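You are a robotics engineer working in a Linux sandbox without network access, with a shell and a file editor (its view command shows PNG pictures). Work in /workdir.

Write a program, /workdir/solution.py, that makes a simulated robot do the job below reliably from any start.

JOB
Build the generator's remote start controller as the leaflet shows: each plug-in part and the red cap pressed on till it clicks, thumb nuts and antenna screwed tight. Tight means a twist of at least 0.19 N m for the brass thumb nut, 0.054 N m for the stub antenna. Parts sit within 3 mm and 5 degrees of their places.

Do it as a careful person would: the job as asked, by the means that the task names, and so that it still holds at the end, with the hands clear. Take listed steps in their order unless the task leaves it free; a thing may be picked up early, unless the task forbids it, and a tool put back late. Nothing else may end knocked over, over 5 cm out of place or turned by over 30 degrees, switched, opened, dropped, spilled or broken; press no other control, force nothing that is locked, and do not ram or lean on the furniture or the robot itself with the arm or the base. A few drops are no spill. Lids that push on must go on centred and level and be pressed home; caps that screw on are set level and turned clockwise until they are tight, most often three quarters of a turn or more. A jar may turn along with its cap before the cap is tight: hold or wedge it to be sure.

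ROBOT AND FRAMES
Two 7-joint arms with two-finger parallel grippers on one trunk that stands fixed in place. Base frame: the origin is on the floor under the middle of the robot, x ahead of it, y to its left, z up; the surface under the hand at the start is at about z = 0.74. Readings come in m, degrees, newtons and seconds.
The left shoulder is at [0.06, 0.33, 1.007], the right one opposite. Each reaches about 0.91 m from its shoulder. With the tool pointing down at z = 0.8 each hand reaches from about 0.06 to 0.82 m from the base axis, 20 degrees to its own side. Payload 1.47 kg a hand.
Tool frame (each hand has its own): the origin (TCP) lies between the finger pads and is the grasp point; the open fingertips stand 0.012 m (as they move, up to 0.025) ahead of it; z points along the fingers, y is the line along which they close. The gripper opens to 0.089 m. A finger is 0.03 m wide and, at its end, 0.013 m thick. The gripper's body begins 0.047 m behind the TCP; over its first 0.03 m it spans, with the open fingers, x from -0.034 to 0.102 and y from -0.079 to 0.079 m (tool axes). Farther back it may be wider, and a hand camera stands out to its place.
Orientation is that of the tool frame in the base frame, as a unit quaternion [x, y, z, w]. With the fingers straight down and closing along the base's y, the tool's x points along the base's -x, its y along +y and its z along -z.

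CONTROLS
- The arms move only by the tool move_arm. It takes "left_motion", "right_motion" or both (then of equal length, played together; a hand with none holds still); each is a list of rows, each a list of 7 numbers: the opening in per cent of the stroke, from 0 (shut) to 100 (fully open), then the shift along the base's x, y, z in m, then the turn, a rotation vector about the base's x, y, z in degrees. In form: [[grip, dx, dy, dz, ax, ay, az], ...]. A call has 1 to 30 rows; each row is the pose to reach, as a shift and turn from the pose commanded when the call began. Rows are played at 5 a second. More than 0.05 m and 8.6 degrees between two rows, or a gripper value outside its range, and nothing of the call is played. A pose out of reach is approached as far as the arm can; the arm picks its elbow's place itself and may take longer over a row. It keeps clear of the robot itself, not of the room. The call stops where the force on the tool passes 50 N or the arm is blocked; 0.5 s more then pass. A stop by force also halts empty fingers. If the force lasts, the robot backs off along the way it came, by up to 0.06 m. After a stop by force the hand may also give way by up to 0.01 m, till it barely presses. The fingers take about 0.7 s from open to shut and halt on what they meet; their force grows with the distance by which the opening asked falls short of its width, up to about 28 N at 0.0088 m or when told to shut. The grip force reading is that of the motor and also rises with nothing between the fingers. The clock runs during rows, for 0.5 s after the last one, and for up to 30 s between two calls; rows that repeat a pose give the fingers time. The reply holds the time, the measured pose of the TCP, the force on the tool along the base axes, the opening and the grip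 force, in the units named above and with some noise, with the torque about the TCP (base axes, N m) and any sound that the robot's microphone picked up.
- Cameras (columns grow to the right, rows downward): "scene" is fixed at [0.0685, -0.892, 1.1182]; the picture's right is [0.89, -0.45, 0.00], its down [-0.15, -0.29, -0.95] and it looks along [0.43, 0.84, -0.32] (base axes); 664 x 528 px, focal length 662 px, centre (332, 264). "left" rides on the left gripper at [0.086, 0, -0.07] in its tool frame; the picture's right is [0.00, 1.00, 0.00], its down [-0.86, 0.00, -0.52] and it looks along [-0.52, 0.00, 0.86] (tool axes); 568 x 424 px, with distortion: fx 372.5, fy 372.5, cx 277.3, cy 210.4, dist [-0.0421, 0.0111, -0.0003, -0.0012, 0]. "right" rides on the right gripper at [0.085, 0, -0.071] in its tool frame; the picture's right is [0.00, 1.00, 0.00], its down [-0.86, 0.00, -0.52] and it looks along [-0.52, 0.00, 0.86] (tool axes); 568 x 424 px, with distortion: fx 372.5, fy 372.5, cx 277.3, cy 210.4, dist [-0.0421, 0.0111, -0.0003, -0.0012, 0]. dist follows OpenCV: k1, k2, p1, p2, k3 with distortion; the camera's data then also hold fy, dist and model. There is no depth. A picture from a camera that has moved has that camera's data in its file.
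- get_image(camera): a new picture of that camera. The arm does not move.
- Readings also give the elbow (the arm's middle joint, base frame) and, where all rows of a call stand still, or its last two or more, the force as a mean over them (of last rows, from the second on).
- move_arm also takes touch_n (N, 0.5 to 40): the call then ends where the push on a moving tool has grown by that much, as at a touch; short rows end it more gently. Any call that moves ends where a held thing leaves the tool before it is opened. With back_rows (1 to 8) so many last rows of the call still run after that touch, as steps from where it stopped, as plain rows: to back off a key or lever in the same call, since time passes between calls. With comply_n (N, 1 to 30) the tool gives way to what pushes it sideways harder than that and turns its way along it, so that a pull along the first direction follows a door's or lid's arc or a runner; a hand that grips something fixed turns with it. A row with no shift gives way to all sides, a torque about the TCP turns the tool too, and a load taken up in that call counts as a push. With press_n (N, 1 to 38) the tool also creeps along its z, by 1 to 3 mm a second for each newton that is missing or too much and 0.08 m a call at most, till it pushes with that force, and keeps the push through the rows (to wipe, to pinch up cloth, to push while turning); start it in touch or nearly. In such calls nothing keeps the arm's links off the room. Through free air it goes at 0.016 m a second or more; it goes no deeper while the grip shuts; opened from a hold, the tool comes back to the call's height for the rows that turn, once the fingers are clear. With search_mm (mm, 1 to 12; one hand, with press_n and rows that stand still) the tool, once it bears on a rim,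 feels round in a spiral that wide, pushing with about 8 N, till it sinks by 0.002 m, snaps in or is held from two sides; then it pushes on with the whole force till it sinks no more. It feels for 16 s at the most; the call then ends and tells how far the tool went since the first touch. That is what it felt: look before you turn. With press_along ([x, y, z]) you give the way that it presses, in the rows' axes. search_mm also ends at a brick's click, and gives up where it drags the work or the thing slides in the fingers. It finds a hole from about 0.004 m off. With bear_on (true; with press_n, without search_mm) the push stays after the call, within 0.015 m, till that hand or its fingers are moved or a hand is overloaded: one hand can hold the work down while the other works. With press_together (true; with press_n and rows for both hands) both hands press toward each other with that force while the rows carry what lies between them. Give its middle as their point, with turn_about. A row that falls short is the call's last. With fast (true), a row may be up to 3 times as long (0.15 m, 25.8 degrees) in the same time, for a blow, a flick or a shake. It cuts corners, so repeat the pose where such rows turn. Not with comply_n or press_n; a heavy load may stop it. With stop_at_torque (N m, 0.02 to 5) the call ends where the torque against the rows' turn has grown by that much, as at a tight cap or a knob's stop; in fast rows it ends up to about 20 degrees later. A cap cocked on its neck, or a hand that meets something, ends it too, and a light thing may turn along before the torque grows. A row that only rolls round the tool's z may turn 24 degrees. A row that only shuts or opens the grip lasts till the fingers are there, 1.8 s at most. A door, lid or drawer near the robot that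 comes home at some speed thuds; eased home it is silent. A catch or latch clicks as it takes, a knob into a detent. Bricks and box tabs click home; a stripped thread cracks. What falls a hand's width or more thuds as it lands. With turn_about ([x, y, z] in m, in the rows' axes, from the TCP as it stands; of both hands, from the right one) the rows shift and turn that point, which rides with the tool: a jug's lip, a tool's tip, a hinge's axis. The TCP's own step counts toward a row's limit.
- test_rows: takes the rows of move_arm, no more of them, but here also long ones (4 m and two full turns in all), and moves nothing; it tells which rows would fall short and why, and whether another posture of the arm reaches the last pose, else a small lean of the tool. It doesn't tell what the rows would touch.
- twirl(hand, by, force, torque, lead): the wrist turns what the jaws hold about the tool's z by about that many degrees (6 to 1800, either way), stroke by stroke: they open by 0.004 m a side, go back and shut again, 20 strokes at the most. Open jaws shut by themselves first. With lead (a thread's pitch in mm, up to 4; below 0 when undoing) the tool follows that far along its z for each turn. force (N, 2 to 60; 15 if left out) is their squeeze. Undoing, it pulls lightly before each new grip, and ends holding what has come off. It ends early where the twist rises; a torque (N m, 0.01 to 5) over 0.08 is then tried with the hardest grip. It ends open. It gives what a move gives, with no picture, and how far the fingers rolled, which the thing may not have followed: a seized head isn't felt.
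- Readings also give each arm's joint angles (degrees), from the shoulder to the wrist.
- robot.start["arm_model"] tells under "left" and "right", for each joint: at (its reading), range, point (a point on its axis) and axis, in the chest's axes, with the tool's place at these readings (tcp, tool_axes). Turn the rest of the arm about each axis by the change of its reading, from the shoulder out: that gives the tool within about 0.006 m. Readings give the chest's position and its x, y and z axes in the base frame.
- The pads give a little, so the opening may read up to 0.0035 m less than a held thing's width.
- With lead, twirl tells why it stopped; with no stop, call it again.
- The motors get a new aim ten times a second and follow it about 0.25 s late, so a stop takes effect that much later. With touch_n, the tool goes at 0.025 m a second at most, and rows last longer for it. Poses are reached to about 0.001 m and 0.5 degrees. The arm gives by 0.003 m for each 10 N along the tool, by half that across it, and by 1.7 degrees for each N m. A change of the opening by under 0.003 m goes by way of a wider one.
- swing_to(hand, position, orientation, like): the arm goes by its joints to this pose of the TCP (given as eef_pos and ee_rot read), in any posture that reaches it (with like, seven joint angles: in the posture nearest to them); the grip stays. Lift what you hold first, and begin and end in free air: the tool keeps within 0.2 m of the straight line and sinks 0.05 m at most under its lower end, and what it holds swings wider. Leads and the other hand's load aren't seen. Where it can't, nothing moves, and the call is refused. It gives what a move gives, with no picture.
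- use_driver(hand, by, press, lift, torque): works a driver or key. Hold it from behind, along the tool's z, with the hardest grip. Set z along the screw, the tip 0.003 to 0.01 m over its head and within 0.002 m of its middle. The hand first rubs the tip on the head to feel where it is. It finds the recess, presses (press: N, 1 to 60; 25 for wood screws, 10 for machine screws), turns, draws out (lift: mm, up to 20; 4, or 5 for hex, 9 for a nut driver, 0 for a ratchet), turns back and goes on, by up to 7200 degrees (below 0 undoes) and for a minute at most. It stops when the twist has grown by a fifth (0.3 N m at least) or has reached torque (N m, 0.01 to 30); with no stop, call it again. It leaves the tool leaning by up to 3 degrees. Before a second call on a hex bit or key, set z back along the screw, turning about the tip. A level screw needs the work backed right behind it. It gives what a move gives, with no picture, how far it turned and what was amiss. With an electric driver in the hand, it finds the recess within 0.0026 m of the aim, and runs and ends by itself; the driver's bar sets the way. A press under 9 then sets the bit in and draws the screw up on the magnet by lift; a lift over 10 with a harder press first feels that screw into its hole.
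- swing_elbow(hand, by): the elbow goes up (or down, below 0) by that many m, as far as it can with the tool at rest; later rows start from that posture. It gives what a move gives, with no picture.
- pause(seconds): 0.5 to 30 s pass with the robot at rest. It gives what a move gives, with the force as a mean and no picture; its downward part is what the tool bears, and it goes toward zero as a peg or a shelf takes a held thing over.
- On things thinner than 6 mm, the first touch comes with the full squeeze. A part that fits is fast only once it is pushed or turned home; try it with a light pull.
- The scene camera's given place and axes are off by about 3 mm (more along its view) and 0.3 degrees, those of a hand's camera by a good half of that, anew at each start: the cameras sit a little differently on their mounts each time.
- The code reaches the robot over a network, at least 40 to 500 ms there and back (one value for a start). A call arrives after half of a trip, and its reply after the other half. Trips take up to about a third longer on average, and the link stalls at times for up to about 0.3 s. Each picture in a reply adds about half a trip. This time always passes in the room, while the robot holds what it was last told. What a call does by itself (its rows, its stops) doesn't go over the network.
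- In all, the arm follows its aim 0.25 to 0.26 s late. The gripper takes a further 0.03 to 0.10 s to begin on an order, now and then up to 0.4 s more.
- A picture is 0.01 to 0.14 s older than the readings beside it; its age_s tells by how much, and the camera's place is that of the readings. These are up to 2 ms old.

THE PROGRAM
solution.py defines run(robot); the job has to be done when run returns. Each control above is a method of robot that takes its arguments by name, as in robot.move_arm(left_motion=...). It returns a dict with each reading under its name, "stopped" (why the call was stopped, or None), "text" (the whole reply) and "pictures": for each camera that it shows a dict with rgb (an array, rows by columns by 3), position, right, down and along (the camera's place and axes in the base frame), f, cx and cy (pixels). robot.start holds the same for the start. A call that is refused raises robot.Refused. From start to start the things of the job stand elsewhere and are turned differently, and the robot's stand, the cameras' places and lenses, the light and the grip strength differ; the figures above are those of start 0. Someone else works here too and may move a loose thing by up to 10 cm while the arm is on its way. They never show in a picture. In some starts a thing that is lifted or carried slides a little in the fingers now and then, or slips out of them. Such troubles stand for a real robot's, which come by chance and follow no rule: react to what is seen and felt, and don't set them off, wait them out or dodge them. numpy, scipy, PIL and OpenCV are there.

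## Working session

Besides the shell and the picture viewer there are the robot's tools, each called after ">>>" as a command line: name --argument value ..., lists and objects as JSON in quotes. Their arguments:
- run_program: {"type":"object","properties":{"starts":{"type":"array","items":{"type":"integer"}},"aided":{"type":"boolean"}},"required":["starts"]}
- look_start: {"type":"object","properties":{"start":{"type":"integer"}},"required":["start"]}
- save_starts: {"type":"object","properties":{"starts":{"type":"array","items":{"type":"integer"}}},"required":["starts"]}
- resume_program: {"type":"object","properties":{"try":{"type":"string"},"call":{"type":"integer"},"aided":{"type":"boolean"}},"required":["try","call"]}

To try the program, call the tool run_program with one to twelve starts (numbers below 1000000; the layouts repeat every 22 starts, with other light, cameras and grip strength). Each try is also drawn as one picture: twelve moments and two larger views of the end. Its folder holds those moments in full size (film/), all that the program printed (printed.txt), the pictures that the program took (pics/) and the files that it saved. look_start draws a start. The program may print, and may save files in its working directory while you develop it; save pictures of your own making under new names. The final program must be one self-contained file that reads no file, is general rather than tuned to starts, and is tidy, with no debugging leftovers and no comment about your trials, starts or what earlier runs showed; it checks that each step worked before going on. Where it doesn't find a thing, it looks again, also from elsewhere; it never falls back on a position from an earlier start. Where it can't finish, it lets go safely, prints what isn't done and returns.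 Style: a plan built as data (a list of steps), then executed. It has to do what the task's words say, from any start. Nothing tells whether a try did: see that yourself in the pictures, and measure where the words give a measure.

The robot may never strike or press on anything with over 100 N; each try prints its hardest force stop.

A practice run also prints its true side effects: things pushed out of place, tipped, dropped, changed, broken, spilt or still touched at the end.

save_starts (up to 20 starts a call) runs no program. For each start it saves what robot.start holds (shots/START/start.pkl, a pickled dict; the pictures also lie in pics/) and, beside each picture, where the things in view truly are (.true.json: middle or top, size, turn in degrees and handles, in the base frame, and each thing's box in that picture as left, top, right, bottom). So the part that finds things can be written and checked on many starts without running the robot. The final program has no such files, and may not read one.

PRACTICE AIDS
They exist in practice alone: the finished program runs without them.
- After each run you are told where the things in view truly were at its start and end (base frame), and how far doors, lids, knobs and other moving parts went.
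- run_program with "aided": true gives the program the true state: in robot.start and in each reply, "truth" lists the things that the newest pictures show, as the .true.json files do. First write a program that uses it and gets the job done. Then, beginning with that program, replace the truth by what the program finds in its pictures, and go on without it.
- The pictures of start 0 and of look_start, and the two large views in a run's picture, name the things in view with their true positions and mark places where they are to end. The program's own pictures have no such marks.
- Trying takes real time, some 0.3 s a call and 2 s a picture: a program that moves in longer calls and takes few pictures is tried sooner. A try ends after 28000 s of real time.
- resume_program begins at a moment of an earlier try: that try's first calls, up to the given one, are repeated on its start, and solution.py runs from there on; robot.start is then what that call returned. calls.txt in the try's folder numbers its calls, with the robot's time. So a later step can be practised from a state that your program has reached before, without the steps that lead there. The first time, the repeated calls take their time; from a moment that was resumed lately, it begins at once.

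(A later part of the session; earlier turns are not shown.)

```bash
cd /workdir; cat src/l_eyes.py src/m_hands.py
```

```text
# ---------------------------------------------------------------- finding things

class Misplaced(Trouble):
    """A thing has to be taken up again."""


class Lost(Misplaced):
    """A thing is not where it was taken to be."""

    def __init__(self, thing):
        super().__init__(f'the {thing.name} is not where it was')
        self.thing = thing


class Eyes(Station):
    """Finds the things on the table and keeps track of them."""
    # points to look at (ahead of the base's middle, and to the arm's side), distances, elevations, and azimuths toward the other side
    SWEEP = [((-0.04, 0.2), 0.34, 62, 0), ((0.19, 0.2), 0.34, 60, 0), ((0.19, 0.42), 0.34, 60, 0), ((-0.04, 0.42), 0.34, 62, 0),
             ((0.0, 0.36), 0.34, 58, 90), ((0.2, 0.3), 0.33, 55, 70), ((0.16, 0.0), 0.28, 60, 60)]
    SECOND_SWEEP = [((-0.08, 0.1), 0.27, 70, 60), ((-0.05, 0.3), 0.27, 70, -50), ((-0.03, 0.52), 0.3, 65, -50), ((0.25, 0.5), 0.3, 60, -30),
                    ((0.3, 0.3), 0.3, 55, 10), ((0.13, 0.28), 0.27, 75, -40), ((0.28, 0.12), 0.28, 55, 30), ((0.08, 0.08), 0.26, 75, 0)]
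    AROUND_BASE = [((0, 0), 0.26, 50, 0), ((0, 0), 0.25, 48, 90), ((0, 0), 0.26, 65, 165), ((0, 0), 0.27, 62, -50)]

    def the(self, kind):
        return next((thing for thing in self.things if thing.kind is kind), None)

    def missing(self):
        """The kinds of the things that have yet to be found."""
        known = collections.Counter(thing.kind for thing in self.things)
        return [kind for kind in (BOARD, COVER, *PARTS) for _ in range(kind.count - known[kind])]

    def nearest_arm(self, point):
        return self.left if point[1] > 0 else self.right

    def on_table(self, points, inset=0.0):
        """Whether points lie over the part of the table that is in front of the leaflet or beside it."""
        x, y, _ = np.moveaxis(apply(inv(self.the(BASE).T), points), -1, 0)
        inside = (np.abs(x) < 0.6 - inset) & (y > inset - 0.155) & (y < 0.5 - inset)
        if self.the(LEAFLET):
            x, y, _ = np.moveaxis(apply(inv(self.the(LEAFLET).T), points), -1, 0)
            inside &= (y < -inset) | (np.abs(x) > 0.21 + inset)
        return inside

    def sweep(self, arm, stops):
        base = self.the(BASE).centre
        views = [self.look_at(arm, base + (ahead, aside * arm.side, 0), reach, elevation, -azimuth * arm.side)
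                 for (ahead, aside), reach, elevation, azimuth in stops]
        return [view for view in views if view]

    def find_base(self):
        views = [arm.first_view for arm in self.arms]
        for arm, x, y in ((self.right, 0.47, -0.03), (self.left, 0.47, 0.15), (self.right, 0.47, -0.2), (self.left, 0.6, 0.0)):
            views += filter(None, [self.look_at(arm, np.array([x, y, self.table]), 0.42, 68, 0)])
            for camera in (self.left.camera, self.right.camera):
                learn_colours(camera, [view for view in views if view.camera is camera])
            T, support = locate_large(BASE, [Evidence(view) for view in views], self.table, GRID[..., 0] > 0)
            if support > 0.33:
                self.things.append(Thing(BASE, T))
                return views
        raise Trouble('the base was not found')

    def find_large(self, kinds, views):
        evidence = [Evidence(view, self.lying()) for view in views]
        for kind in kinds:
            free = self.on_table(GRID) & (self.terrain().height(GRID, 5) < self.table + 2 * MM)
            T, support = locate_large(kind, evidence, self.table, free)
            if support > 0.25:
                self.things.append(Thing(kind, T))

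    def find_missing(self, views, searched):
        """Looks in the pictures for the things that have yet to be found."""
        self.find_large([kind for kind in self.missing() if kind.large], views)
        for dark in (False, True):
            wanted = [kind for kind in self.missing() if not kind.large and (kind.key == 'black') == dark]
            if wanted:
                self.things += find_parts(wanted, views, self.table, self.lying(), searched & self.on_table(GRID))

    def survey(self):
        """Finds the base, corrects the cameras by it, and finds everything else."""
        views = self.find_base()
        base, closest = self.the(BASE), []
        for arm in (self.right, self.left):
            wide, close = self.sweep(arm, self.SWEEP), self.sweep(arm, self.AROUND_BASE)
            base.T = calibrate(base.shape, base.T, close)
            balance_colours(arm.camera, base, close)
            views += wide
            closest += close
            learn_colours(arm.camera, [view for view in views + close if view.camera is arm.camera])
        self.find_large((BOARD, COVER, LEAFLET, TRAY, PEG_BOARD), views)
        self.find_missing(views + closest, True)
        if self.missing():
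            self.search_everywhere(self.SECOND_SWEEP)

    def search_everywhere(self, stops):
        self.find_missing([view for arm in sorted(self.arms, key=lambda arm: -arm.tool[0, 3]) for view in self.sweep(arm, stops)], True)

    def search_around(self, point):
        """Looks for what is missing within a hand's length of a point."""
        arm, count = self.nearest_arm(point), len(self.missing())
        views = []
        for stops in ((0, -70), (50, -130)):
            views += filter(None, [self.look_at(arm, point, 0.31, 68, azimuth * arm.side) for azimuth in stops])
            self.find_missing(views, np.linalg.norm(GRID[..., :2] - point[:2], axis=2) < 0.16)
            if len(self.missing()) < count:
                return

    def around(self, thing):
        """What may hide a thing."""
        hull = hull_near(thing.centre, self.lying(thing), thing.shape.radius + 0.04)
        held = [(solid, arm.tool @ arm.hold) for arm in self.arms if arm.load not in (None, thing) for solid in arm.load.shape.opaque]
        return Hull(hull.placed + held)

    def support(self, thing, T, views):
        """The share of a thing's edges that the pictures show at a pose."""
        found, total = edge_support(thing.shape, T, views, self.around(thing))
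        return found / (total + 10)

    def refit_level(self, thing, views):
        """Measures the board or the cover afresh; tells what share of its edges the pictures show."""
        others = self.around(thing)
        poses = [fit_edges(thing.shape, shift(*3.5 * MM * offset) @ thing.T, views, (8, 6, 4, 3, 2, 2), others, LEVEL)
                 for offset in (0 * X, X, -X, Y, -Y)]
        supports = [self.support(thing, T, views) for T in poses]
        thing.T = poses[np.argmax(supports)]
        return max(supports)

    def close_views(self, arm, thing):
        """Pictures of a thing from close by, from the two sides on which it shows best."""
        reach = 0.175 + 0.7 * thing.shape.radius
        points = apply(thing.T, thing.shape.skin.points[::1 + len(thing.shape.skin.points) // 60])
        blocking = Hull([(solid, other.T) for other in self.lying(thing) for solid in other.shape.bulk
                         if np.linalg.norm(other.centre - thing.centre) < other.shape.radius + 0.05])
        outward = math.degrees(math.atan2(*(thing.centre - arm.kinematics.shoulder)[1::-1]))
        stops = list(itertools.product((52, 68), outward + np.arange(-150, 181, 30)))
        poses = np.array([arm.looking(thing.centre, reach, *stop) for stop in stops])
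        postures, reached = arm.kinematics.inverse(poses)
        costs = np.array([3 * blocking.hides(points, (T @ arm.mount)[:3, 3], -MM).mean() for T in poses])
        costs += [elevation / 100 + abs(azimuth - outward) / 600 + 0.5 * (abs(azimuth - outward) > 125) for elevation, azimuth in stops]
        costs[~reached | (arm.room(self.terrain(), postures) < self.SWING_ROOM)] = np.inf
        views = []
        while len(views) < 2 and np.isfinite(costs.min()):
            best = costs.argmin()
            views += filter(None, [self.look_from(arm, poses[[best]])])
            costs += [max(0, 80 - abs((azimuth - stops[best][1] + 180) % 360 - 180)) / 60 for _, azimuth in stops]
            costs[best] = np.inf
        views = views or list(filter(None, [self.look_at(arm, thing.centre, reach + 0.06, 45, outward)]))
        if not views:
            raise Trouble(f'the {thing.name} cannot be looked at')
        return views

    def neighbours(self, thing, reach):
        """The loose parts that come within a distance of a thing, the nearest first."""
        points = apply(thing.T, thing.shape.outside[::4])
        gaps = {other: np.linalg.norm(apply(other.T, other.shape.outside[::4])[:, None, :2] - points[:, :2], axis=2).min()
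                for other in self.lying(thing) if not (other.fitted or other.kind.large) and distance(other.T, thing.T) < 0.3}
        return sorted([other for other in gaps if gaps[other] < reach], key=gaps.get)

    def refit_part(self, thing, views):
        """Measures a part afresh, and makes sure of what it is; tells whether the pictures show it."""
        evidence = [Evidence(view, self.lying(thing)) for view in views]
        under = firm_ground(self.table, self.lying())
        alike = {other.kind: other for other in self.things if other.kind.key == thing.kind.key and not (other.sure or other.kind.large)}
        fits = {kind: locate_part(kind, apply(thing.T, thing.kind.key_point), evidence, under, self.around(thing))
                for kind in [thing.kind] + [kind for kind in alike if not (kind is thing.kind or thing.sure)]}
        kind = max(fits, key=lambda kind: fits[kind].merit * fits[kind].support)
        if not plausible(fits[kind]):
            return False
        if kind is not thing.kind:
            alike[kind].become(thing.kind)
            thing.become(kind)
        thing.T, thing.sure = fits[kind].T, fits[kind].support > 0.45
        return True

    def inspect(self, thing):
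        """Measures a thing from close by, along with the parts next to it."""
        views = self.close_views(self.nearest_arm(thing.centre), thing)
        if thing.kind.large:
            if self.refit_level(thing, views) < 0.3:
                raise Lost(thing)
            return
        for other in self.neighbours(thing, 0.025):
            if not other.sure and all(view.shows(other.centre[None], None, 30)[0] for view in views):
                self.refit_part(other, views)
        if not self.refit_part(thing, views):
            raise Lost(thing)

    def was_given_up(self, thing):
        """Whether a thing of this kind has gone missing from this very place before."""
        return any(other.kind is thing.kind and np.linalg.norm(other.centre - thing.centre) < 4 * MM for other in self.given_up)

    def still_there(self, thing, view):
        """Whether a picture shows a thing where it was measured, as far as it can show it."""
        if self.was_given_up(thing):
            return True
        if thing.kind.large:
            return self.support(thing, thing.T, [view]) > 0.25
        fit = assess(thing.shape, thing.T, [Evidence(view, self.lying(thing))])
        return fit.area < 120 or fit.odds > 2.5 or plausible(fit, 0.15)

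    def rise(self, thing, seat, views):
        """How far some pictures show a part above its seat, or None if they do not show it there."""
        evidence, rises = [Evidence(view, self.lying(thing)) for view in views], np.arange(-1, 18, 0.5) * MM
        poses = np.array([shift(z=rise) @ seat for rise in rises])
        best = full_merit(evidence, thing.shape, poses, 2).argmax()
        return rises[best] if plausible(assess(thing.shape, poses[best], evidence)) else None

# ---------------------------------------------------------------- taking things and putting them down

class Hands(Eyes):
    """Picks things up and puts them down."""
    HOVER = 45 * MM

    def free_spots(self, thing):
        """For each arm, level places with room around them, each with its worth; the last ones are for both arms."""
        terrain, cover = self.terrain(thing), self.the(COVER)
        points = GRID[::5, ::5].reshape(-1, 3) + self.table * Z
        points = [points[self.on_table(points, 0.075)]]
        if self.the(TRAY):
            points.append(apply(self.the(TRAY).T, MM * np.array([(x, y, TRAY_TOP) for x in (-70, 0, 70) for y in (-39, 39)])))
        if cover and cover.fitted:
            points.append(apply(cover.T, MM * np.array([(x, y, COVER_TOP) for x in (-10, 10) for y in (-50, 50)])))
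        points, ring = np.vstack(points), np.array([heading(a) for a in range(0, 360, 30)])
        rises = [terrain.height(points[:, None] + radius * ring, 22).max(1) - points[:, 2] for radius in (0.012, 0.035, 0.06, 0.085)]
        room = -0.3 * sum(rise > 3 * MM for rise in rises) - 0.5 * (rises[1] > 0.5 * MM)
        room[rises[0] > 0.5 * MM] = -np.inf
        room -= sum(np.linalg.norm(points - stay, axis=1) < 0.05 for stay in thing.stays[:-1])

        def best(merits, worths, count):
            found = []
            while len(found) < count and np.isfinite(merits.max()):
                found.append((points[merits.argmax()], worths[merits.argmax()]))
                merits = np.where(np.linalg.norm(points - found[-1][0], axis=1) < 0.07, -np.inf, merits)
            return found

        outs = {arm: points[:, :2] - arm.kinematics.shoulder[:2] for arm in self.arms}
        reaches = {arm: np.linalg.norm(out, axis=1) for arm, out in outs.items()}
        shared, spots = best(0.04 * room - np.maximum(*reaches.values()), room - 0.3, 2), {}
        for arm, out in outs.items():
            worths = room - 5 * np.maximum(np.abs(reaches[arm] - 0.45) - 0.05, 0) - 0.5 * np.abs(np.arctan2(out[:, 1], out[:, 0]))
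            spots[arm] = best(worths, worths, 3) + shared
        return spots

    def plan_staging(self, thing, goals, most_lean):
        """The safest grip for laying a part on a free spot, or None."""
        plan = functools.partial(staging_grip, self.arms, self.terrain(thing), thing, self.free_spots(thing), goals, most_lean)
        grip = plan()
        for gap in (4, 9) if tilt_of(thing.T) > 135 else ():
            if safety(grip) < 1.75:
                grip = max(grip, plan(gap=gap * MM), key=safety)
        if not grip or not thing.laid_out and safety(grip) < SAFE:
            grip = max(grip, plan(rough=True), key=safety)
        return grip

    def plan_sliding(self, thing):
        """A pinch for sliding a part out of a tight place on the table, or None."""
        flat = apply(thing.T, thing.shape.corners)[:, 2].min() < self.table + 1.5 * MM
        if flat and not thing.laid_out and thing.slides < 3:
            return sliding_grip(self.arms, self.terrain(thing), thing, self.on_table)
        return None

    def lies_on(self, other, thing):
        points = apply(thing.T, thing.shape.outside[::2])
        return other.centre[2] > thing.centre[2] + 3 * MM and np.mean(Terrain(0.0, [other]).height(points) > points[:, 2]) > 0.08

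    def set_aside(self, thing, goals=(), most_lean=0, depth=2):
        """Lays a part that has been measured on a free spot, or else the part that is in its way."""
        covered = [other for other in self.neighbours(thing, 3 * MM) if self.lies_on(other, thing)]
        grip = None if covered and depth else self.plan_staging(thing, goals, most_lean)
        pinch = None if covered or safety(grip) >= SAFE else self.plan_sliding(thing)
        in_the_way = covered or self.neighbours(thing, 0.025)
        if pinch:
            self.slide(thing, pinch)
        elif grip:
            self.take(thing, grip)
            self.put_down(grip.arm, grip.goal)
            thing.stays.append(thing.centre)
        elif in_the_way and depth:
            self.inspect(in_the_way[0])
            self.set_aside(in_the_way[0], depth=depth - 1)
        else:
            raise Trouble(f'the {thing.name} cannot be gripped where it lies')

    def close_on(self, thing, grip):
        """Closes the fingers on a thing."""
        arm, tool = grip.arm, grip.start @ grip.pose
        out = unit(Z - tool[2, 1] * tool[:3, 1])
        rise = apply(thing.T, thing.shape.corners)[:, 2].max() - apply(tool, finger_sweep(round(grip.width / MM), 2))[:, 2].min()
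        near = shift(*min(rise + 4 * MM, 20 * MM) * out) @ tool
        arm.tried += [tool, grip.goal @ grip.pose]
        if abs(arm.opening - grip.width - 2 * grip.slack) > MM:
            arm.set_opening(grip.width + 2 * grip.slack)
        self.approach(arm, shift(z=max(0.025, rise - 0.012)) @ near, tool)
        if not self.still_there(thing, arm.picture()):
            raise Lost(thing)
        arm.settle(near, touch_n=6 if rise > 0.03 else None)
        if not arm.feel_to(tool):
            raise Trouble(f'the fingers met something on their way down to the {thing.name}')
        arm.set_opening(0)
        arm.grasp = arm.gap

    def slide(self, thing, grip):
        """Pinches a part and slides it along the table."""
        arm = grip.arm
        self.close_on(thing, grip)
        thing.slides += 1
        arm.move(grip.goal @ grip.pose, speed=0.025, touch_n=12)
        thing.T = shift(z=-MM) @ arm.tool @ inv(grip.pose)
        arm.set_opening(max(arm.gap, grip.width) + 4 * MM)
        self.withdraw(arm)

    def take(self, thing, grip):
        """Grips a thing and lifts it."""
        arm, tool = grip.arm, grip.start @ grip.pose
        self.close_on(thing, grip)
        if not -6 * MM < arm.grasp - grip.width < 3 * MM or arm.grasp < 3 * MM:
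            arm.set_opening(grip.width + 2 * grip.slack)
            raise Lost(thing) if arm.grasp < 3 * MM else Trouble(f'the fingers did not close on the {thing.name} as they should')
        arm.load, arm.hold, arm.source = thing, inv(grip.pose), grip.start
        arm.hold[:3, 3] += (inv(arm.tool) @ tool)[:3, 3] * (1, 0, 1)
        arm.move_by(self.HOVER * Z, touch_n=15)
        self.check_load(arm)
        if arm.stopped:
            self.release(arm, grip.slack)
            raise Trouble(f'the {thing.name} did not come free')

    def check_load(self, arm):
        """Makes sure that the fingers still hold their load."""
        thing = arm.load
        thing.T = arm.tool @ arm.hold
        if arm.gap < 3 * MM:
            arm.load = None
            raise Lost(thing)

    def bring(self, arm, goal, above):
        """Carries the load to some height above a pose."""
        try:
            self.approach(arm, shift(z=above) @ goal @ inv(arm.hold), goal @ inv(arm.hold))
        finally:
            self.check_load(arm)

    def put_down(self, arm, goal):
        """Lowers the load till it bears, and lets go."""
        self.bring(arm, goal, 0.035)
        self.measure_hold(arm)
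        arm.move(shift(z=-0.005) @ goal @ inv(arm.hold), speed=0.012, touch_n=2)
        self.check_load(arm)
        self.release(arm, 3 * MM)

    def shed(self, arm):
        """Sets a part that has slipped out of its hold on a free spot, with the fingers wide open."""
        spot = self.free_spots(arm.load)[arm][0][0]
        tool = pose(tool_axes(Y, 0), spot + (fingertip(arm.gap) + 2 * MM) * Z)
        self.approach(arm, shift(z=0.06) @ tool, tool)
        arm.move(tool, speed=0.012, touch_n=2)
        self.release(arm, 15 * MM)

    def release(self, arm, slack):
        """Lets go of the load and lifts the fingers off it."""
        thing = arm.load
        thing.T, arm.load = arm.tool @ arm.hold, None
        arm.set_opening(min(arm.gap + 2 * slack, STROKE))
        self.withdraw(arm)

    def withdraw(self, arm):
        arm.move_by(self.HOVER * Z, speed=0.1)

    def measure_hold(self, arm):
        """Looks where the load sits between the fingers."""
        view, thing = arm.picture(), arm.load
        self.check_load(arm)
        upward = thing.T[:3, :3] @ arm.source[2, :3]
        fit = locate_held(thing.shape, thing.T, Evidence(view, self.lying(), in_hand=True), arm.tool[:3, 1], upward)
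        if not thing.kind.large and (abs(arm.gap - arm.grasp) > 4 * MM or fit.odds < -1.2 and fit.support < 0.1):
            self.shed(arm)
            raise Lost(thing)
        # The cover's clear walls tell no more than how far it has slid down.
        thing.T = shift(z=fit.T[2, 3] - thing.T[2, 3]) @ thing.T if thing.kind is COVER else fit.T
        arm.hold = inv(arm.tool) @ thing.T
```

```bash
cd /workdir; cat src/i_search.py
```

```text
# ---------------------------------------------------------------- colours

# material: its lit colour, how much its brightness varies, how often it is shaded, how much white shine it shows
MATERIALS = {
    'table': ((112, 88, 69), 0.12, 0.15, 17), 'wood': ((174, 152, 123), 0.12, 0.15, 14), 'slot': ((78, 66, 51), 0.3, 0.1, 8),
    'grey': ((132, 134, 143), 0.12, 0.4, 16), 'metal': ((131, 132, 136), 0.26, 0.45, 35), 'cream': ((160, 150, 136), 0.3, 0.9, 45),
    'black': ((20, 18, 17), 0.4, 1.0, 30), 'hole': ((45, 42, 40), 0.3, 0.5, 21), 'paper': ((165, 160, 150), 0.15, 0.4, 14),
    'pcb': ((38, 89, 58), 0.12, 0.9, 34), 'brass': ((112, 81, 21), 0.3, 0.25, 20), 'yellow': ((180, 148, 18), 0.16, 0.4, 45),
    'green': ((50, 138, 72), 0.13, 0.7, 35), 'red': ((190, 40, 34), 0.12, 0.85, 40), 'blue': ((45, 85, 167), 0.13, 0.7, 35),
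    'orange': ((167, 73, 16), 0.17, 0.85, 33),
}
MATERIAL_INDEX = {name: i for i, name in enumerate([*MATERIALS, 'any'])} | {'print': len(MATERIALS)}
LEVELS = 48
CELL = 4 * MM
GRID = np.stack(np.meshgrid(np.arange(0.1, 1.2, CELL), np.arange(-0.8, 0.8, CELL), [0], indexing='ij'), -1)[:, :, 0]


def colour_bins(rgb):
    levels = (np.sqrt(np.clip(rgb, 0, 255) / 256) * LEVELS).astype(np.int32)
    return levels @ np.array([LEVELS ** 2, LEVELS, 1], np.int32)


def colour_density(bins, blur):
    counts = np.bincount(bins.ravel(), minlength=LEVELS ** 3).reshape([LEVELS] * 3)
    return ndimage.gaussian_filter((counts / bins.size).astype(np.float32), blur).ravel()


def material_colours(colour, spread, shade, shine, count):
    """Colours that a material shows: lit or shaded, with some white shine, and blurred into the table at its edges."""
    rng = np.random.default_rng(0)
    light = np.exp(spread * rng.normal(size=(count, 1)) + 0.04 * rng.normal(size=(count, 3)))
    light *= np.where(rng.random((count, 1)) < shade, rng.uniform(0.25, 1, (count, 1)), 1)
    rgb = light * colour + shine * rng.exponential(size=(count, 1))
    table = np.multiply(MATERIALS['table'][0], rng.uniform(0.4, 1.1, (count, 1)))
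    return rgb + np.maximum(rng.uniform(-2.5, 0.4, (count, 1)), 0) * (table - rgb) + rng.normal(0, 1.5, (count, 3))


def material_densities(balance):
    """How likely each colour is on each material, for a camera with the given colour gains."""
    tables = [colour_density(colour_bins(material_colours(*look, 150000) * balance), 0.6) for look in MATERIALS.values()]
    return np.log(np.array(tables + [0 * tables[0]], np.float32) + 1e-7)


def learn_colours(camera, views):
    """Sets what a camera expects of each material and of the room at large."""
    bins = np.concatenate([view.bins[::2, ::2][view.open[::2, ::2]] for view in views])
    camera.materials = material_densities(camera.balance)
    camera.room = np.logaddexp(camera.materials[MATERIAL_INDEX['table']] - 0.5, np.log(colour_density(bins, 3) + 3e-6)).astype(np.float32)


def balance_colours(camera, thing, views):
    """Takes a camera's colour gains from the grey and wooden tops of a thing."""
    skin, gains = thing.shape.skin, []
    for view, material in itertools.product(views, ('grey', 'wood')):
        points = apply(thing.T, skin.points[(skin.materials == material) & (unit(skin.areas)[:, 2] > 0.9)])
        rgb = sample(view.rgb, view.project(points[view.shows(points)])[None])[0].astype(float)
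        gains.append(np.log(np.where(rgb.max(1, keepdims=True) < 252, rgb + 0.5, np.nan) / MATERIALS[material][0]))
    gains = np.vstack(gains)
    brightness = np.nan_to_num(gains.mean(1), nan=1)
    camera.balance = np.exp(np.median(brightness) + np.nanmedian(gains - brightness[:, None], 0))


class Evidence:
    """Tells how much better a thing at some pose would explain a picture than the known things do."""

    def __init__(self, view, known=(), in_hand=False):
        self.view, self.to_camera, self.fields = view, inv(view.place), {}
        placed = [(solid, thing.T) for thing in known for solid in thing.shape.solids if solid.material in MATERIALS] + view.gripper.placed
        self.depths = np.where(view.open | in_hand, view.depths([pair for pair in placed if not pair[0].flat]) + 1.5 * MM, 0).ravel()
        explained, covered = view.camera.room[view.bins], {}
        for solid, T in placed:
            view.paint(covered.setdefault(solid.material, np.zeros_like(view.bins, np.uint8)), apply(T, solid.corners))
        for material, mask in covered.items():
            mask = cv2.dilate(mask, np.ones((5, 5), np.uint8)) > 0
            explained[mask] = np.maximum(explained[mask], view.camera.materials[MATERIAL_INDEX[material], view.bins[mask]])
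        self.explained = explained.ravel()

    def find(self, local):
        """Where points in the camera's frame are in the picture, the numbers of those pixels, and whether they show."""
        uv = self.view.pixels(local)
        u, v = (np.clip(uv[..., k] + 0.5, 0, size - 1).astype(np.int32) for k, size in enumerate(self.view.size))
        pixel = v * self.view.size[0] + u
        return uv, pixel, local[..., 2] < self.depths[pixel]

    def odds(self, local, materials):
        """The log odds for materials at points in the camera's frame, and whether the picture shows them."""
        _, pixel, shown = self.find(local)
        camera, bins = self.view.camera, self.view.bins.ravel()[pixel]
        likelihood = camera.materials[materials, bins]
        odds = np.maximum(likelihood - self.explained[pixel], np.minimum(likelihood - camera.room[bins], 0))
        return np.clip(odds, -2.5, 5), shown & (materials != MATERIAL_INDEX['any'])

    def seen_from(self, shape, poses):
        """The poses in the camera's frame, and along which of the SIGHTS each is seen."""
        local = (self.to_camera @ poses).astype(np.float32)
        return local, np.argmin(np.einsum('nji,nj->ni', local[:, :3, :3], apply(local, shape.middle)) @ SIGHTS.T, 1)

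    def colours(self, shape, poses):
        """For each pose: the log odds summed over the area that shows (mm2), and that area."""
        looks, (local, sight) = shape.looks, self.seen_from(shape, poses)
        odds, shown = self.odds(apply(local, looks.points[sight]), looks.materials[sight])
        areas = looks.areas[sight] * shown
        return np.stack([np.sum(areas * odds, 1), areas.sum(1)])

    def edges(self, shape, poses, blur):
        """For each pose: the length (mm) of its edges that the picture confirms within `blur` pixels, and that it should show."""
        if blur not in self.fields:
            self.fields[blur] = cv2.GaussianBlur(self.view.edge_field(), None, blur) * (2.5 * blur)
        lines, (local, sight) = shape.lines, self.seen_from(shape, poses)
        points, spans = apply(local, lines.points[sight]), lines.spans[sight] @ local[:, :3, :3].transpose(0, 2, 1)
        uv, _, shown = self.find(points)
        x, y = (spans[..., k] * points[..., 2] - points[..., k] * spans[..., 2] for k in (0, 1))
        field = sample(self.fields[blur], uv)
        found = np.clip((field[..., 0] * (y * y - x * x) - field[..., 1] * 2 * x * y) / (x * x + y * y + 1e-20), -0.3, 1)
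        lengths = lines.lengths[sight] * shown
        return np.stack([np.sum(lengths * found, 1), lengths.sum(1)])


def colour_merit(evidence, shape, poses):
    return sum(e.colours(shape, poses)[0] for e in evidence)


def full_merit(evidence, shape, poses, blur):
    """How well each pose explains the pictures, by colours and by edges."""
    found, total = sum(e.edges(shape, poses, blur) for e in evidence)
    return colour_merit(evidence, shape, poses) + 14 * (found - 0.25 * total)


def sightings(evidence, material, heights, searched, size, count):
    """The places over the GRID's `searched` cells, at one of some heights, that show a material in patches of a size."""
    points = np.array([GRID + np.asarray(height)[..., None] * Z for height in heights])
    wider, merits = ndimage.binary_dilation(searched, iterations=14), np.zeros(points.shape[:3], np.float32)
    for layer, merit in zip(points, merits):
        total = seen = 0
        for e in evidence:
            odds, shown = e.odds(apply(e.to_camera, layer[wider]).astype(np.float32), MATERIAL_INDEX[material])
            total, seen = total + np.maximum(odds, 0) * shown, seen + shown
        merit[wider] = total / (seen + 0.7)
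        merit[:] = cv2.GaussianBlur(merit, None, size / CELL / 3) - 0.8 * cv2.GaussianBlur(merit, None, size / CELL)
    reach = 2 * round(size / CELL / 2) + 1
    peaks = np.flatnonzero((merits == ndimage.maximum_filter(merits, (2 * len(points), reach, reach))) & (merits > 0.08) & searched)
    return points.reshape(-1, 3)[peaks[np.argsort(-merits.ravel()[peaks])[:count]]]


def distinct(kind, poses, scores, count, apart):
    """The best poses that differ from each other by a share of the thing's size."""
    shape, order, kept = kind.shape, np.argsort(-scores), []
    marks = shape.middle + shape.radius * np.array([Z, -Z] if kind.round else [X, -X, Z])
    places = apply(poses[order], marks)
    alive = np.ones(len(order), bool)
    while alive.any() and len(kept) < count:
        kept.append(order[alive.argmax()])
        for twin in poses[kept[-1]] @ kind.symmetries[:1 if kind.round else None]:
            alive &= np.linalg.norm(places - apply(twin, marks), axis=2).max(1) > apart * shape.radius
    return poses[kept]


def climb(shape, poses, rate, spread, settle=lambda poses: poses, rounds=8, tries=16, axes=np.eye(3)):
    """Improves each pose by random steps along and about some axes, which get smaller."""
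    rng = np.random.default_rng(0)
    centre = shift(*shape.middle)
    for size in np.geomspace(1, 0.15, rounds):
        steps = rng.normal(size=(len(poses), tries, 6)) * spread * size @ np.kron(np.eye(2), axes.T)
        steps[:, 0] = 0
        trials = settle((nudge((poses @ centre)[:, None], steps) @ inv(centre)).reshape(-1, 4, 4))
        scores = rate(trials).reshape(len(poses), tries)
        poses = trials[scores.argmax(1) + tries * np.arange(len(poses))]
    return poses, scores.max(1)


def assess(shape, T, evidence):
    """How well a pose explains the pictures: in all, by colours, and by the share of its edges that show."""
    odds, area = sum(e.colours(shape, T[None]) for e in evidence)[:, 0]
    found, total = sum(e.edges(shape, T[None], 1) for e in evidence)[:, 0]
    return SimpleNamespace(T=T, merit=full_merit(evidence, shape, T[None], 1)[0], odds=odds / (area + 100), area=area, support=found / (total + 10))


def plausible(fit, support=0.25):
    """Whether enough of a fit's edges show: the less its colours speak for it, the more must."""
    return fit.support > support + 0.35 * max(0.5 - fit.odds, 0)


def overhead(views, height):
    """The pictures laid flat on the GRID at a height and blended, and which cells they show."""
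    total = weight = 0
    for view in views:
        uv = view.project(GRID + height * Z)
        shown = sample(view.open.astype(np.float32), uv)[..., None] / np.sum((GRID + height * Z - view.eye) ** 2, 2, keepdims=True) ** 2
        total, weight = total + shown * sample(cv2.blur(view.rgb, (3, 3)), uv) / view.camera.balance, weight + shown
    return (total / np.maximum(weight, 1e-6)).astype(np.float32), weight[..., 0] > 0


def top_view(kind, yaw):
    """How a large thing looks at its level, in the GRID's cells, and where its origin lies in that."""
    solids = [s for s in kind.shape.solids if s.material in MATERIALS and s.corners[:, 2].min() < kind.level + 0.02]
    outlines = [apply(turn(Z, yaw), s.corners)[:, :2] / CELL for s in solids]
    low, high = np.floor(np.vstack(outlines).min(0)) - 4, np.ceil(np.vstack(outlines).max(0)) + 4
    picture = np.full((*(3 * (high - low)).astype(int), 3), MATERIALS['table'][0], np.float32)
    for solid, outline in sorted(zip(solids, outlines), key=lambda pair: pair[0].corners[:, 2].max()):
        cv2.fillConvexPoly(picture, cv2.convexHull((3 * (outline - low)[:, ::-1] + 1.5).astype(np.int32)), MATERIALS[solid.material][0])
    return cv2.resize(picture, None, fx=1 / 3, fy=1 / 3, interpolation=cv2.INTER_AREA), -low * CELL


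def outline_matches(kind, views, table, searched):
    """Rough poses at which the GRID's `searched` cells look like a large thing from above."""
    mosaic, shown = overhead(views, table + kind.level)
    mosaic[~(shown & searched)] = MATERIALS['table'][0]
    poses, scores = [], []
    for yaw in range(0, 360, 5) if kind is BOARD else range(-130, -49, 4):
        picture, origin = top_view(kind, yaw)
        picture -= picture.mean((0, 1))
        match = np.maximum(cv2.matchTemplate(mosaic, picture, cv2.TM_CCORR), 0) / np.sum(picture ** 2)
        mean, square = (cv2.blur(image, picture.shape[1::-1], anchor=(0, 0))[:len(match), :match.shape[1]] for image in (mosaic, mosaic ** 2))
        merit = match * np.minimum(match, 0.5) / np.sqrt((square - mean ** 2).sum(2) + 10) * picture.std()
        cell = np.unravel_index(merit.argmax(), merit.shape)
        poses.append(pose(rot(Z, yaw), GRID[cell] + np.r_[origin, table]))
        scores.append(merit.max())
    return distinct(kind, np.array(poses), np.array(scores), 4, 0.05)


def locate_large(kind, evidence, table, searched):
    """The level pose of a large thing that fits the pictures best, and the share of its edges that are seen there."""
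    def rate(trials):
        return colour_merit(evidence, kind.shape, trials)

    views = [e.view for e in evidence]
    if kind is COVER:
        points = sightings(evidence, kind.key, [table + kind.key_point[2]], searched, 0.04, 4)
        poses = np.array([shift(*point) @ turn(Z, yaw) @ shift(*-kind.key_point) for point in points for yaw in range(0, 360, 6)])
        if not len(poses):
            return None, 0
        poses = distinct(kind, poses, rate(poses), 4, 0.3)
    else:
        poses = outline_matches(kind, views, table, searched)
    climbed = climb(kind.shape, poses, rate, np.r_[12 * MM, 12 * MM, 0, 0, 0, 0.08], rounds=10)
    poses = [*distinct(kind, *climbed, 2, 0.05), *poses]
    views = sorted(views, key=lambda view: -view.shows(apply(poses[0], kind.shape.edges.points[::10])).sum())[:4]
    for reaches, kept in (((20, 14, 8, 4) if kind is LEAFLET else (8, 6, 4), 2), ((3, 3, 2), 1)):
        poses = [fit_edges(kind.shape, T, views, reaches, sigma=LEVEL) for T in poses]
        supports = [found / (total + 100) for found, total in (edge_support(kind.shape, T, views) for T in poses)]
        poses = [poses[k] for k in np.argsort(supports)[::-1][:kept]]
    return poses[0], max(supports)


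def firm_ground(table, things):
    """The terrain without the loose parts."""
    return Terrain(table, [thing for thing in things if thing.fitted or thing.kind.large and thing.kind is not LEAFLET])


def locate_part(kind, point, evidence, terrain, others, thorough=True):
    """The best pose of a small part near a point: at rest on the terrain, or else leaning on it or on the `others`."""
    shape, views = kind.shape, [e.view for e in evidence]
    feet = np.vstack([shape.corners, shape.edges.points[::8]])

    def settle(poses, floating=False):
        points, middles = apply(poses, feet), apply(poses, shape.middle)[:, None]
        sink = (terrain.height(points - 1.5 * MM * unit(points - middles)) - points[..., 2]).max(1)
        poses[:, 2, 3] += np.maximum(sink - 2 * MM, 0) if floating else sink
        return poses

    def placed(orientations, points):
        return np.array([shift(*point) @ T @ shift(*-kind.key_point) for T in orientations for point in points])

    def search(poses, count, spread, floating):
        scores = full_merit(evidence, shape, settle(poses, floating), 3)
        for blur, size, kept, apart in ((3, 1, count, 0.4), (1, 0.3, count // 2, 0.15)):
            poses, scores = climb(shape, distinct(kind, poses, scores, kept, apart), lambda trials: full_merit(evidence, shape, trials, blur),
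                                  size * spread, lambda trials: settle(trials, floating), 10 if floating else 6)
        poses = [*distinct(kind, poses, scores, 3, 0.1)]
        poses += [fit_edges(shape, T, views, (2, 2, 2), others, NEAR if floating else RESTING) for T in poses]
        return max((assess(shape, T, evidence) for T in poses), key=lambda fit: fit.merit)

    yaws = [turn(Z, yaw) for yaw in range(0, 360, 15)]
    resting = [yaw @ rest for rest in kind.rests for yaw in (yaws[:1] if kind.round and abs(rest[2, 2]) > 0.99 else yaws)]
    offsets = [0 * X] + [radius * MM * heading(a) for radius, count in ((5, 6), (10, 10))[:1 + thorough] for a in np.arange(count) * 360 / count]
    at_rest = search(placed(resting, point + offsets), 24 if thorough else 10, np.r_[3 * MM, 3 * MM, 0, 0, 0, 0.15], False)
    if not thorough:
        return at_rest
    any_way, leaning = [pose(R) for R in Rotation.random(2000, 0).as_matrix()], at_rest
    for _ in range(2):
        poses = np.vstack([placed(any_way, [apply(leaning.T, kind.key_point)]), [leaning.T]])
        leaning = search(poses, 24, np.r_[[2.5 * MM] * 3, [0.15] * 3], True)
    props = others.depth(apply(leaning.T, feet)) > -3 * MM
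    doubt = 0.25 if props.any() else 0.7
    return leaning if leaning.merit - doubt * leaning.area > at_rest.merit else at_rest


def locate_held(shape, T, evidence, closing, upward):
    """The pose of a thing between the fingers: near T, unless it has clearly slid down or turned.

    `upward` is the way that was up when it was taken. Its place is well known that way, and badly seen along the line of sight."""
    def frame(z):
        x = unit(np.cross(closing, z))
        return np.array([x, closing, np.cross(x, closing)]).T

    def doubt(poses):
        aside, _, up = ((apply(poses, shape.middle) - middle) @ frame(Z) / MM).T
        return shape.radius / 0.018 * (10 * aside ** 2 + np.maximum(-15 * up, 75 * up) + 6 * angle_between(poses, T))

    middle = apply(T, shape.middle)
    poses = np.array([shift(*-drop * frame(Z)[:, 2]) @ T for drop in np.linspace(0, 0.01, 24)])
    for blur, size, kept in ((3, 3, 24), (3, 1.5, 12), (1, 0.7, 6)):
        poses, scores = climb(shape, poses[:kept], lambda trials: full_merit([evidence], shape, trials, blur) - doubt(trials),
                              size * np.array([MM, 0.15 * MM, MM, 0.002, 0.04, 0.002]), axes=frame(Z))
        poses = poses[np.argsort(-scores)]
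    sigma, axes = (1 * MM, 0.5 * MM, 0.12 * MM, 0.01, 0.03, 0.01), frame(upward + unit(evidence.view.eye - middle))
    fits = [assess(shape, fit_edges(shape, start, [evidence.view], reaches, None, sigma, axes=axes), [evidence])
            for start, reaches in ((T, (5, 4, 3, 2, 2)), (poses[0], (2, 2, 2)))]
    return max(fits, key=lambda fit: fit.merit - 4 * doubt(fit.T))


def evidence_for(point, evidence, others, count=4):
    """The pictures that show a point best: from close by and from different sides."""
    left, chosen = [e for e in evidence if e.view.shows(point[None], others, 20)[0]], []
    while left and len(chosen) < count:
        def cost(e):
            alike = sum(max(0, unit(e.view.eye - point) @ unit(c.view.eye - point) - 0.8) for c in chosen)
            return np.linalg.norm(e.view.eye - point) + alike
        chosen.append(left.pop(np.argmin([cost(e) for e in left])))
    return chosen


def hull_near(point, things, reach=0.07):
    """The opaque solids of the things around a point."""
    def near(solid, T):
        corners = apply(T, solid.corners)
        return np.all(corners.min(0) < point + reach) and np.all(corners.max(0) > point - (reach, reach, 0.02))
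    return Hull([(solid, thing.T) for thing in things for solid in thing.shape.opaque if near(solid, thing.T)])


def best_guesses(guesses, wanted, known, support):
    """The things of the wanted kinds that the best of some fits stand for, no two in one place."""
    found, missing = [], list(wanted)
    for kind, fit in sorted(guesses, key=lambda guess: -guess[1].merit * guess[1].support):
        thing = Thing(kind, fit.T)
        others = found + [other for other in known if not other.kind.large]
        if kind in missing and plausible(fit, support) and all(np.linalg.norm(thing.centre - other.centre) > 0.014 for other in others):
            found.append(thing)
            missing.remove(kind)
    return found


def find_parts(wanted, views, table, known, searched):
    """Looks in the GRID's `searched` cells for small parts of the wanted kinds; returns those it finds."""
    evidence, found = [Evidence(view, known) for view in views], []
    terrain = firm_ground(table, known)
    ground = ndimage.minimum_filter(terrain.height(GRID), 3)
    for key in dict.fromkeys(kind.key for kind in wanted):
        kinds, guesses = [kind for kind in wanted if kind.key == key], []
        for point in sightings(evidence, key, [ground + rise * MM for rise in (7, 17, 27)], searched, 0.025, len(kinds) + 6):
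            others = hull_near(point, known + found)
            near = evidence_for(point, evidence, others) or evidence_for(point + 0.015 * Z, evidence, others)
            for thorough in (False, True) if near else ():
                fits = [(kind, locate_part(kind, point, near, terrain, others, thorough)) for kind in dict.fromkeys(kinds)]
                guesses += fits
                if any(plausible(fit, 0.45) for _, fit in fits) or all(fit.odds < 0.3 for _, fit in fits):
                    break
            if ANTENNA not in kinds and len(best_guesses(guesses, kinds, known + found, 0.38)) == len(kinds):
                break
        found += best_guesses(guesses, kinds, known + found, 0.28)
    return found
```

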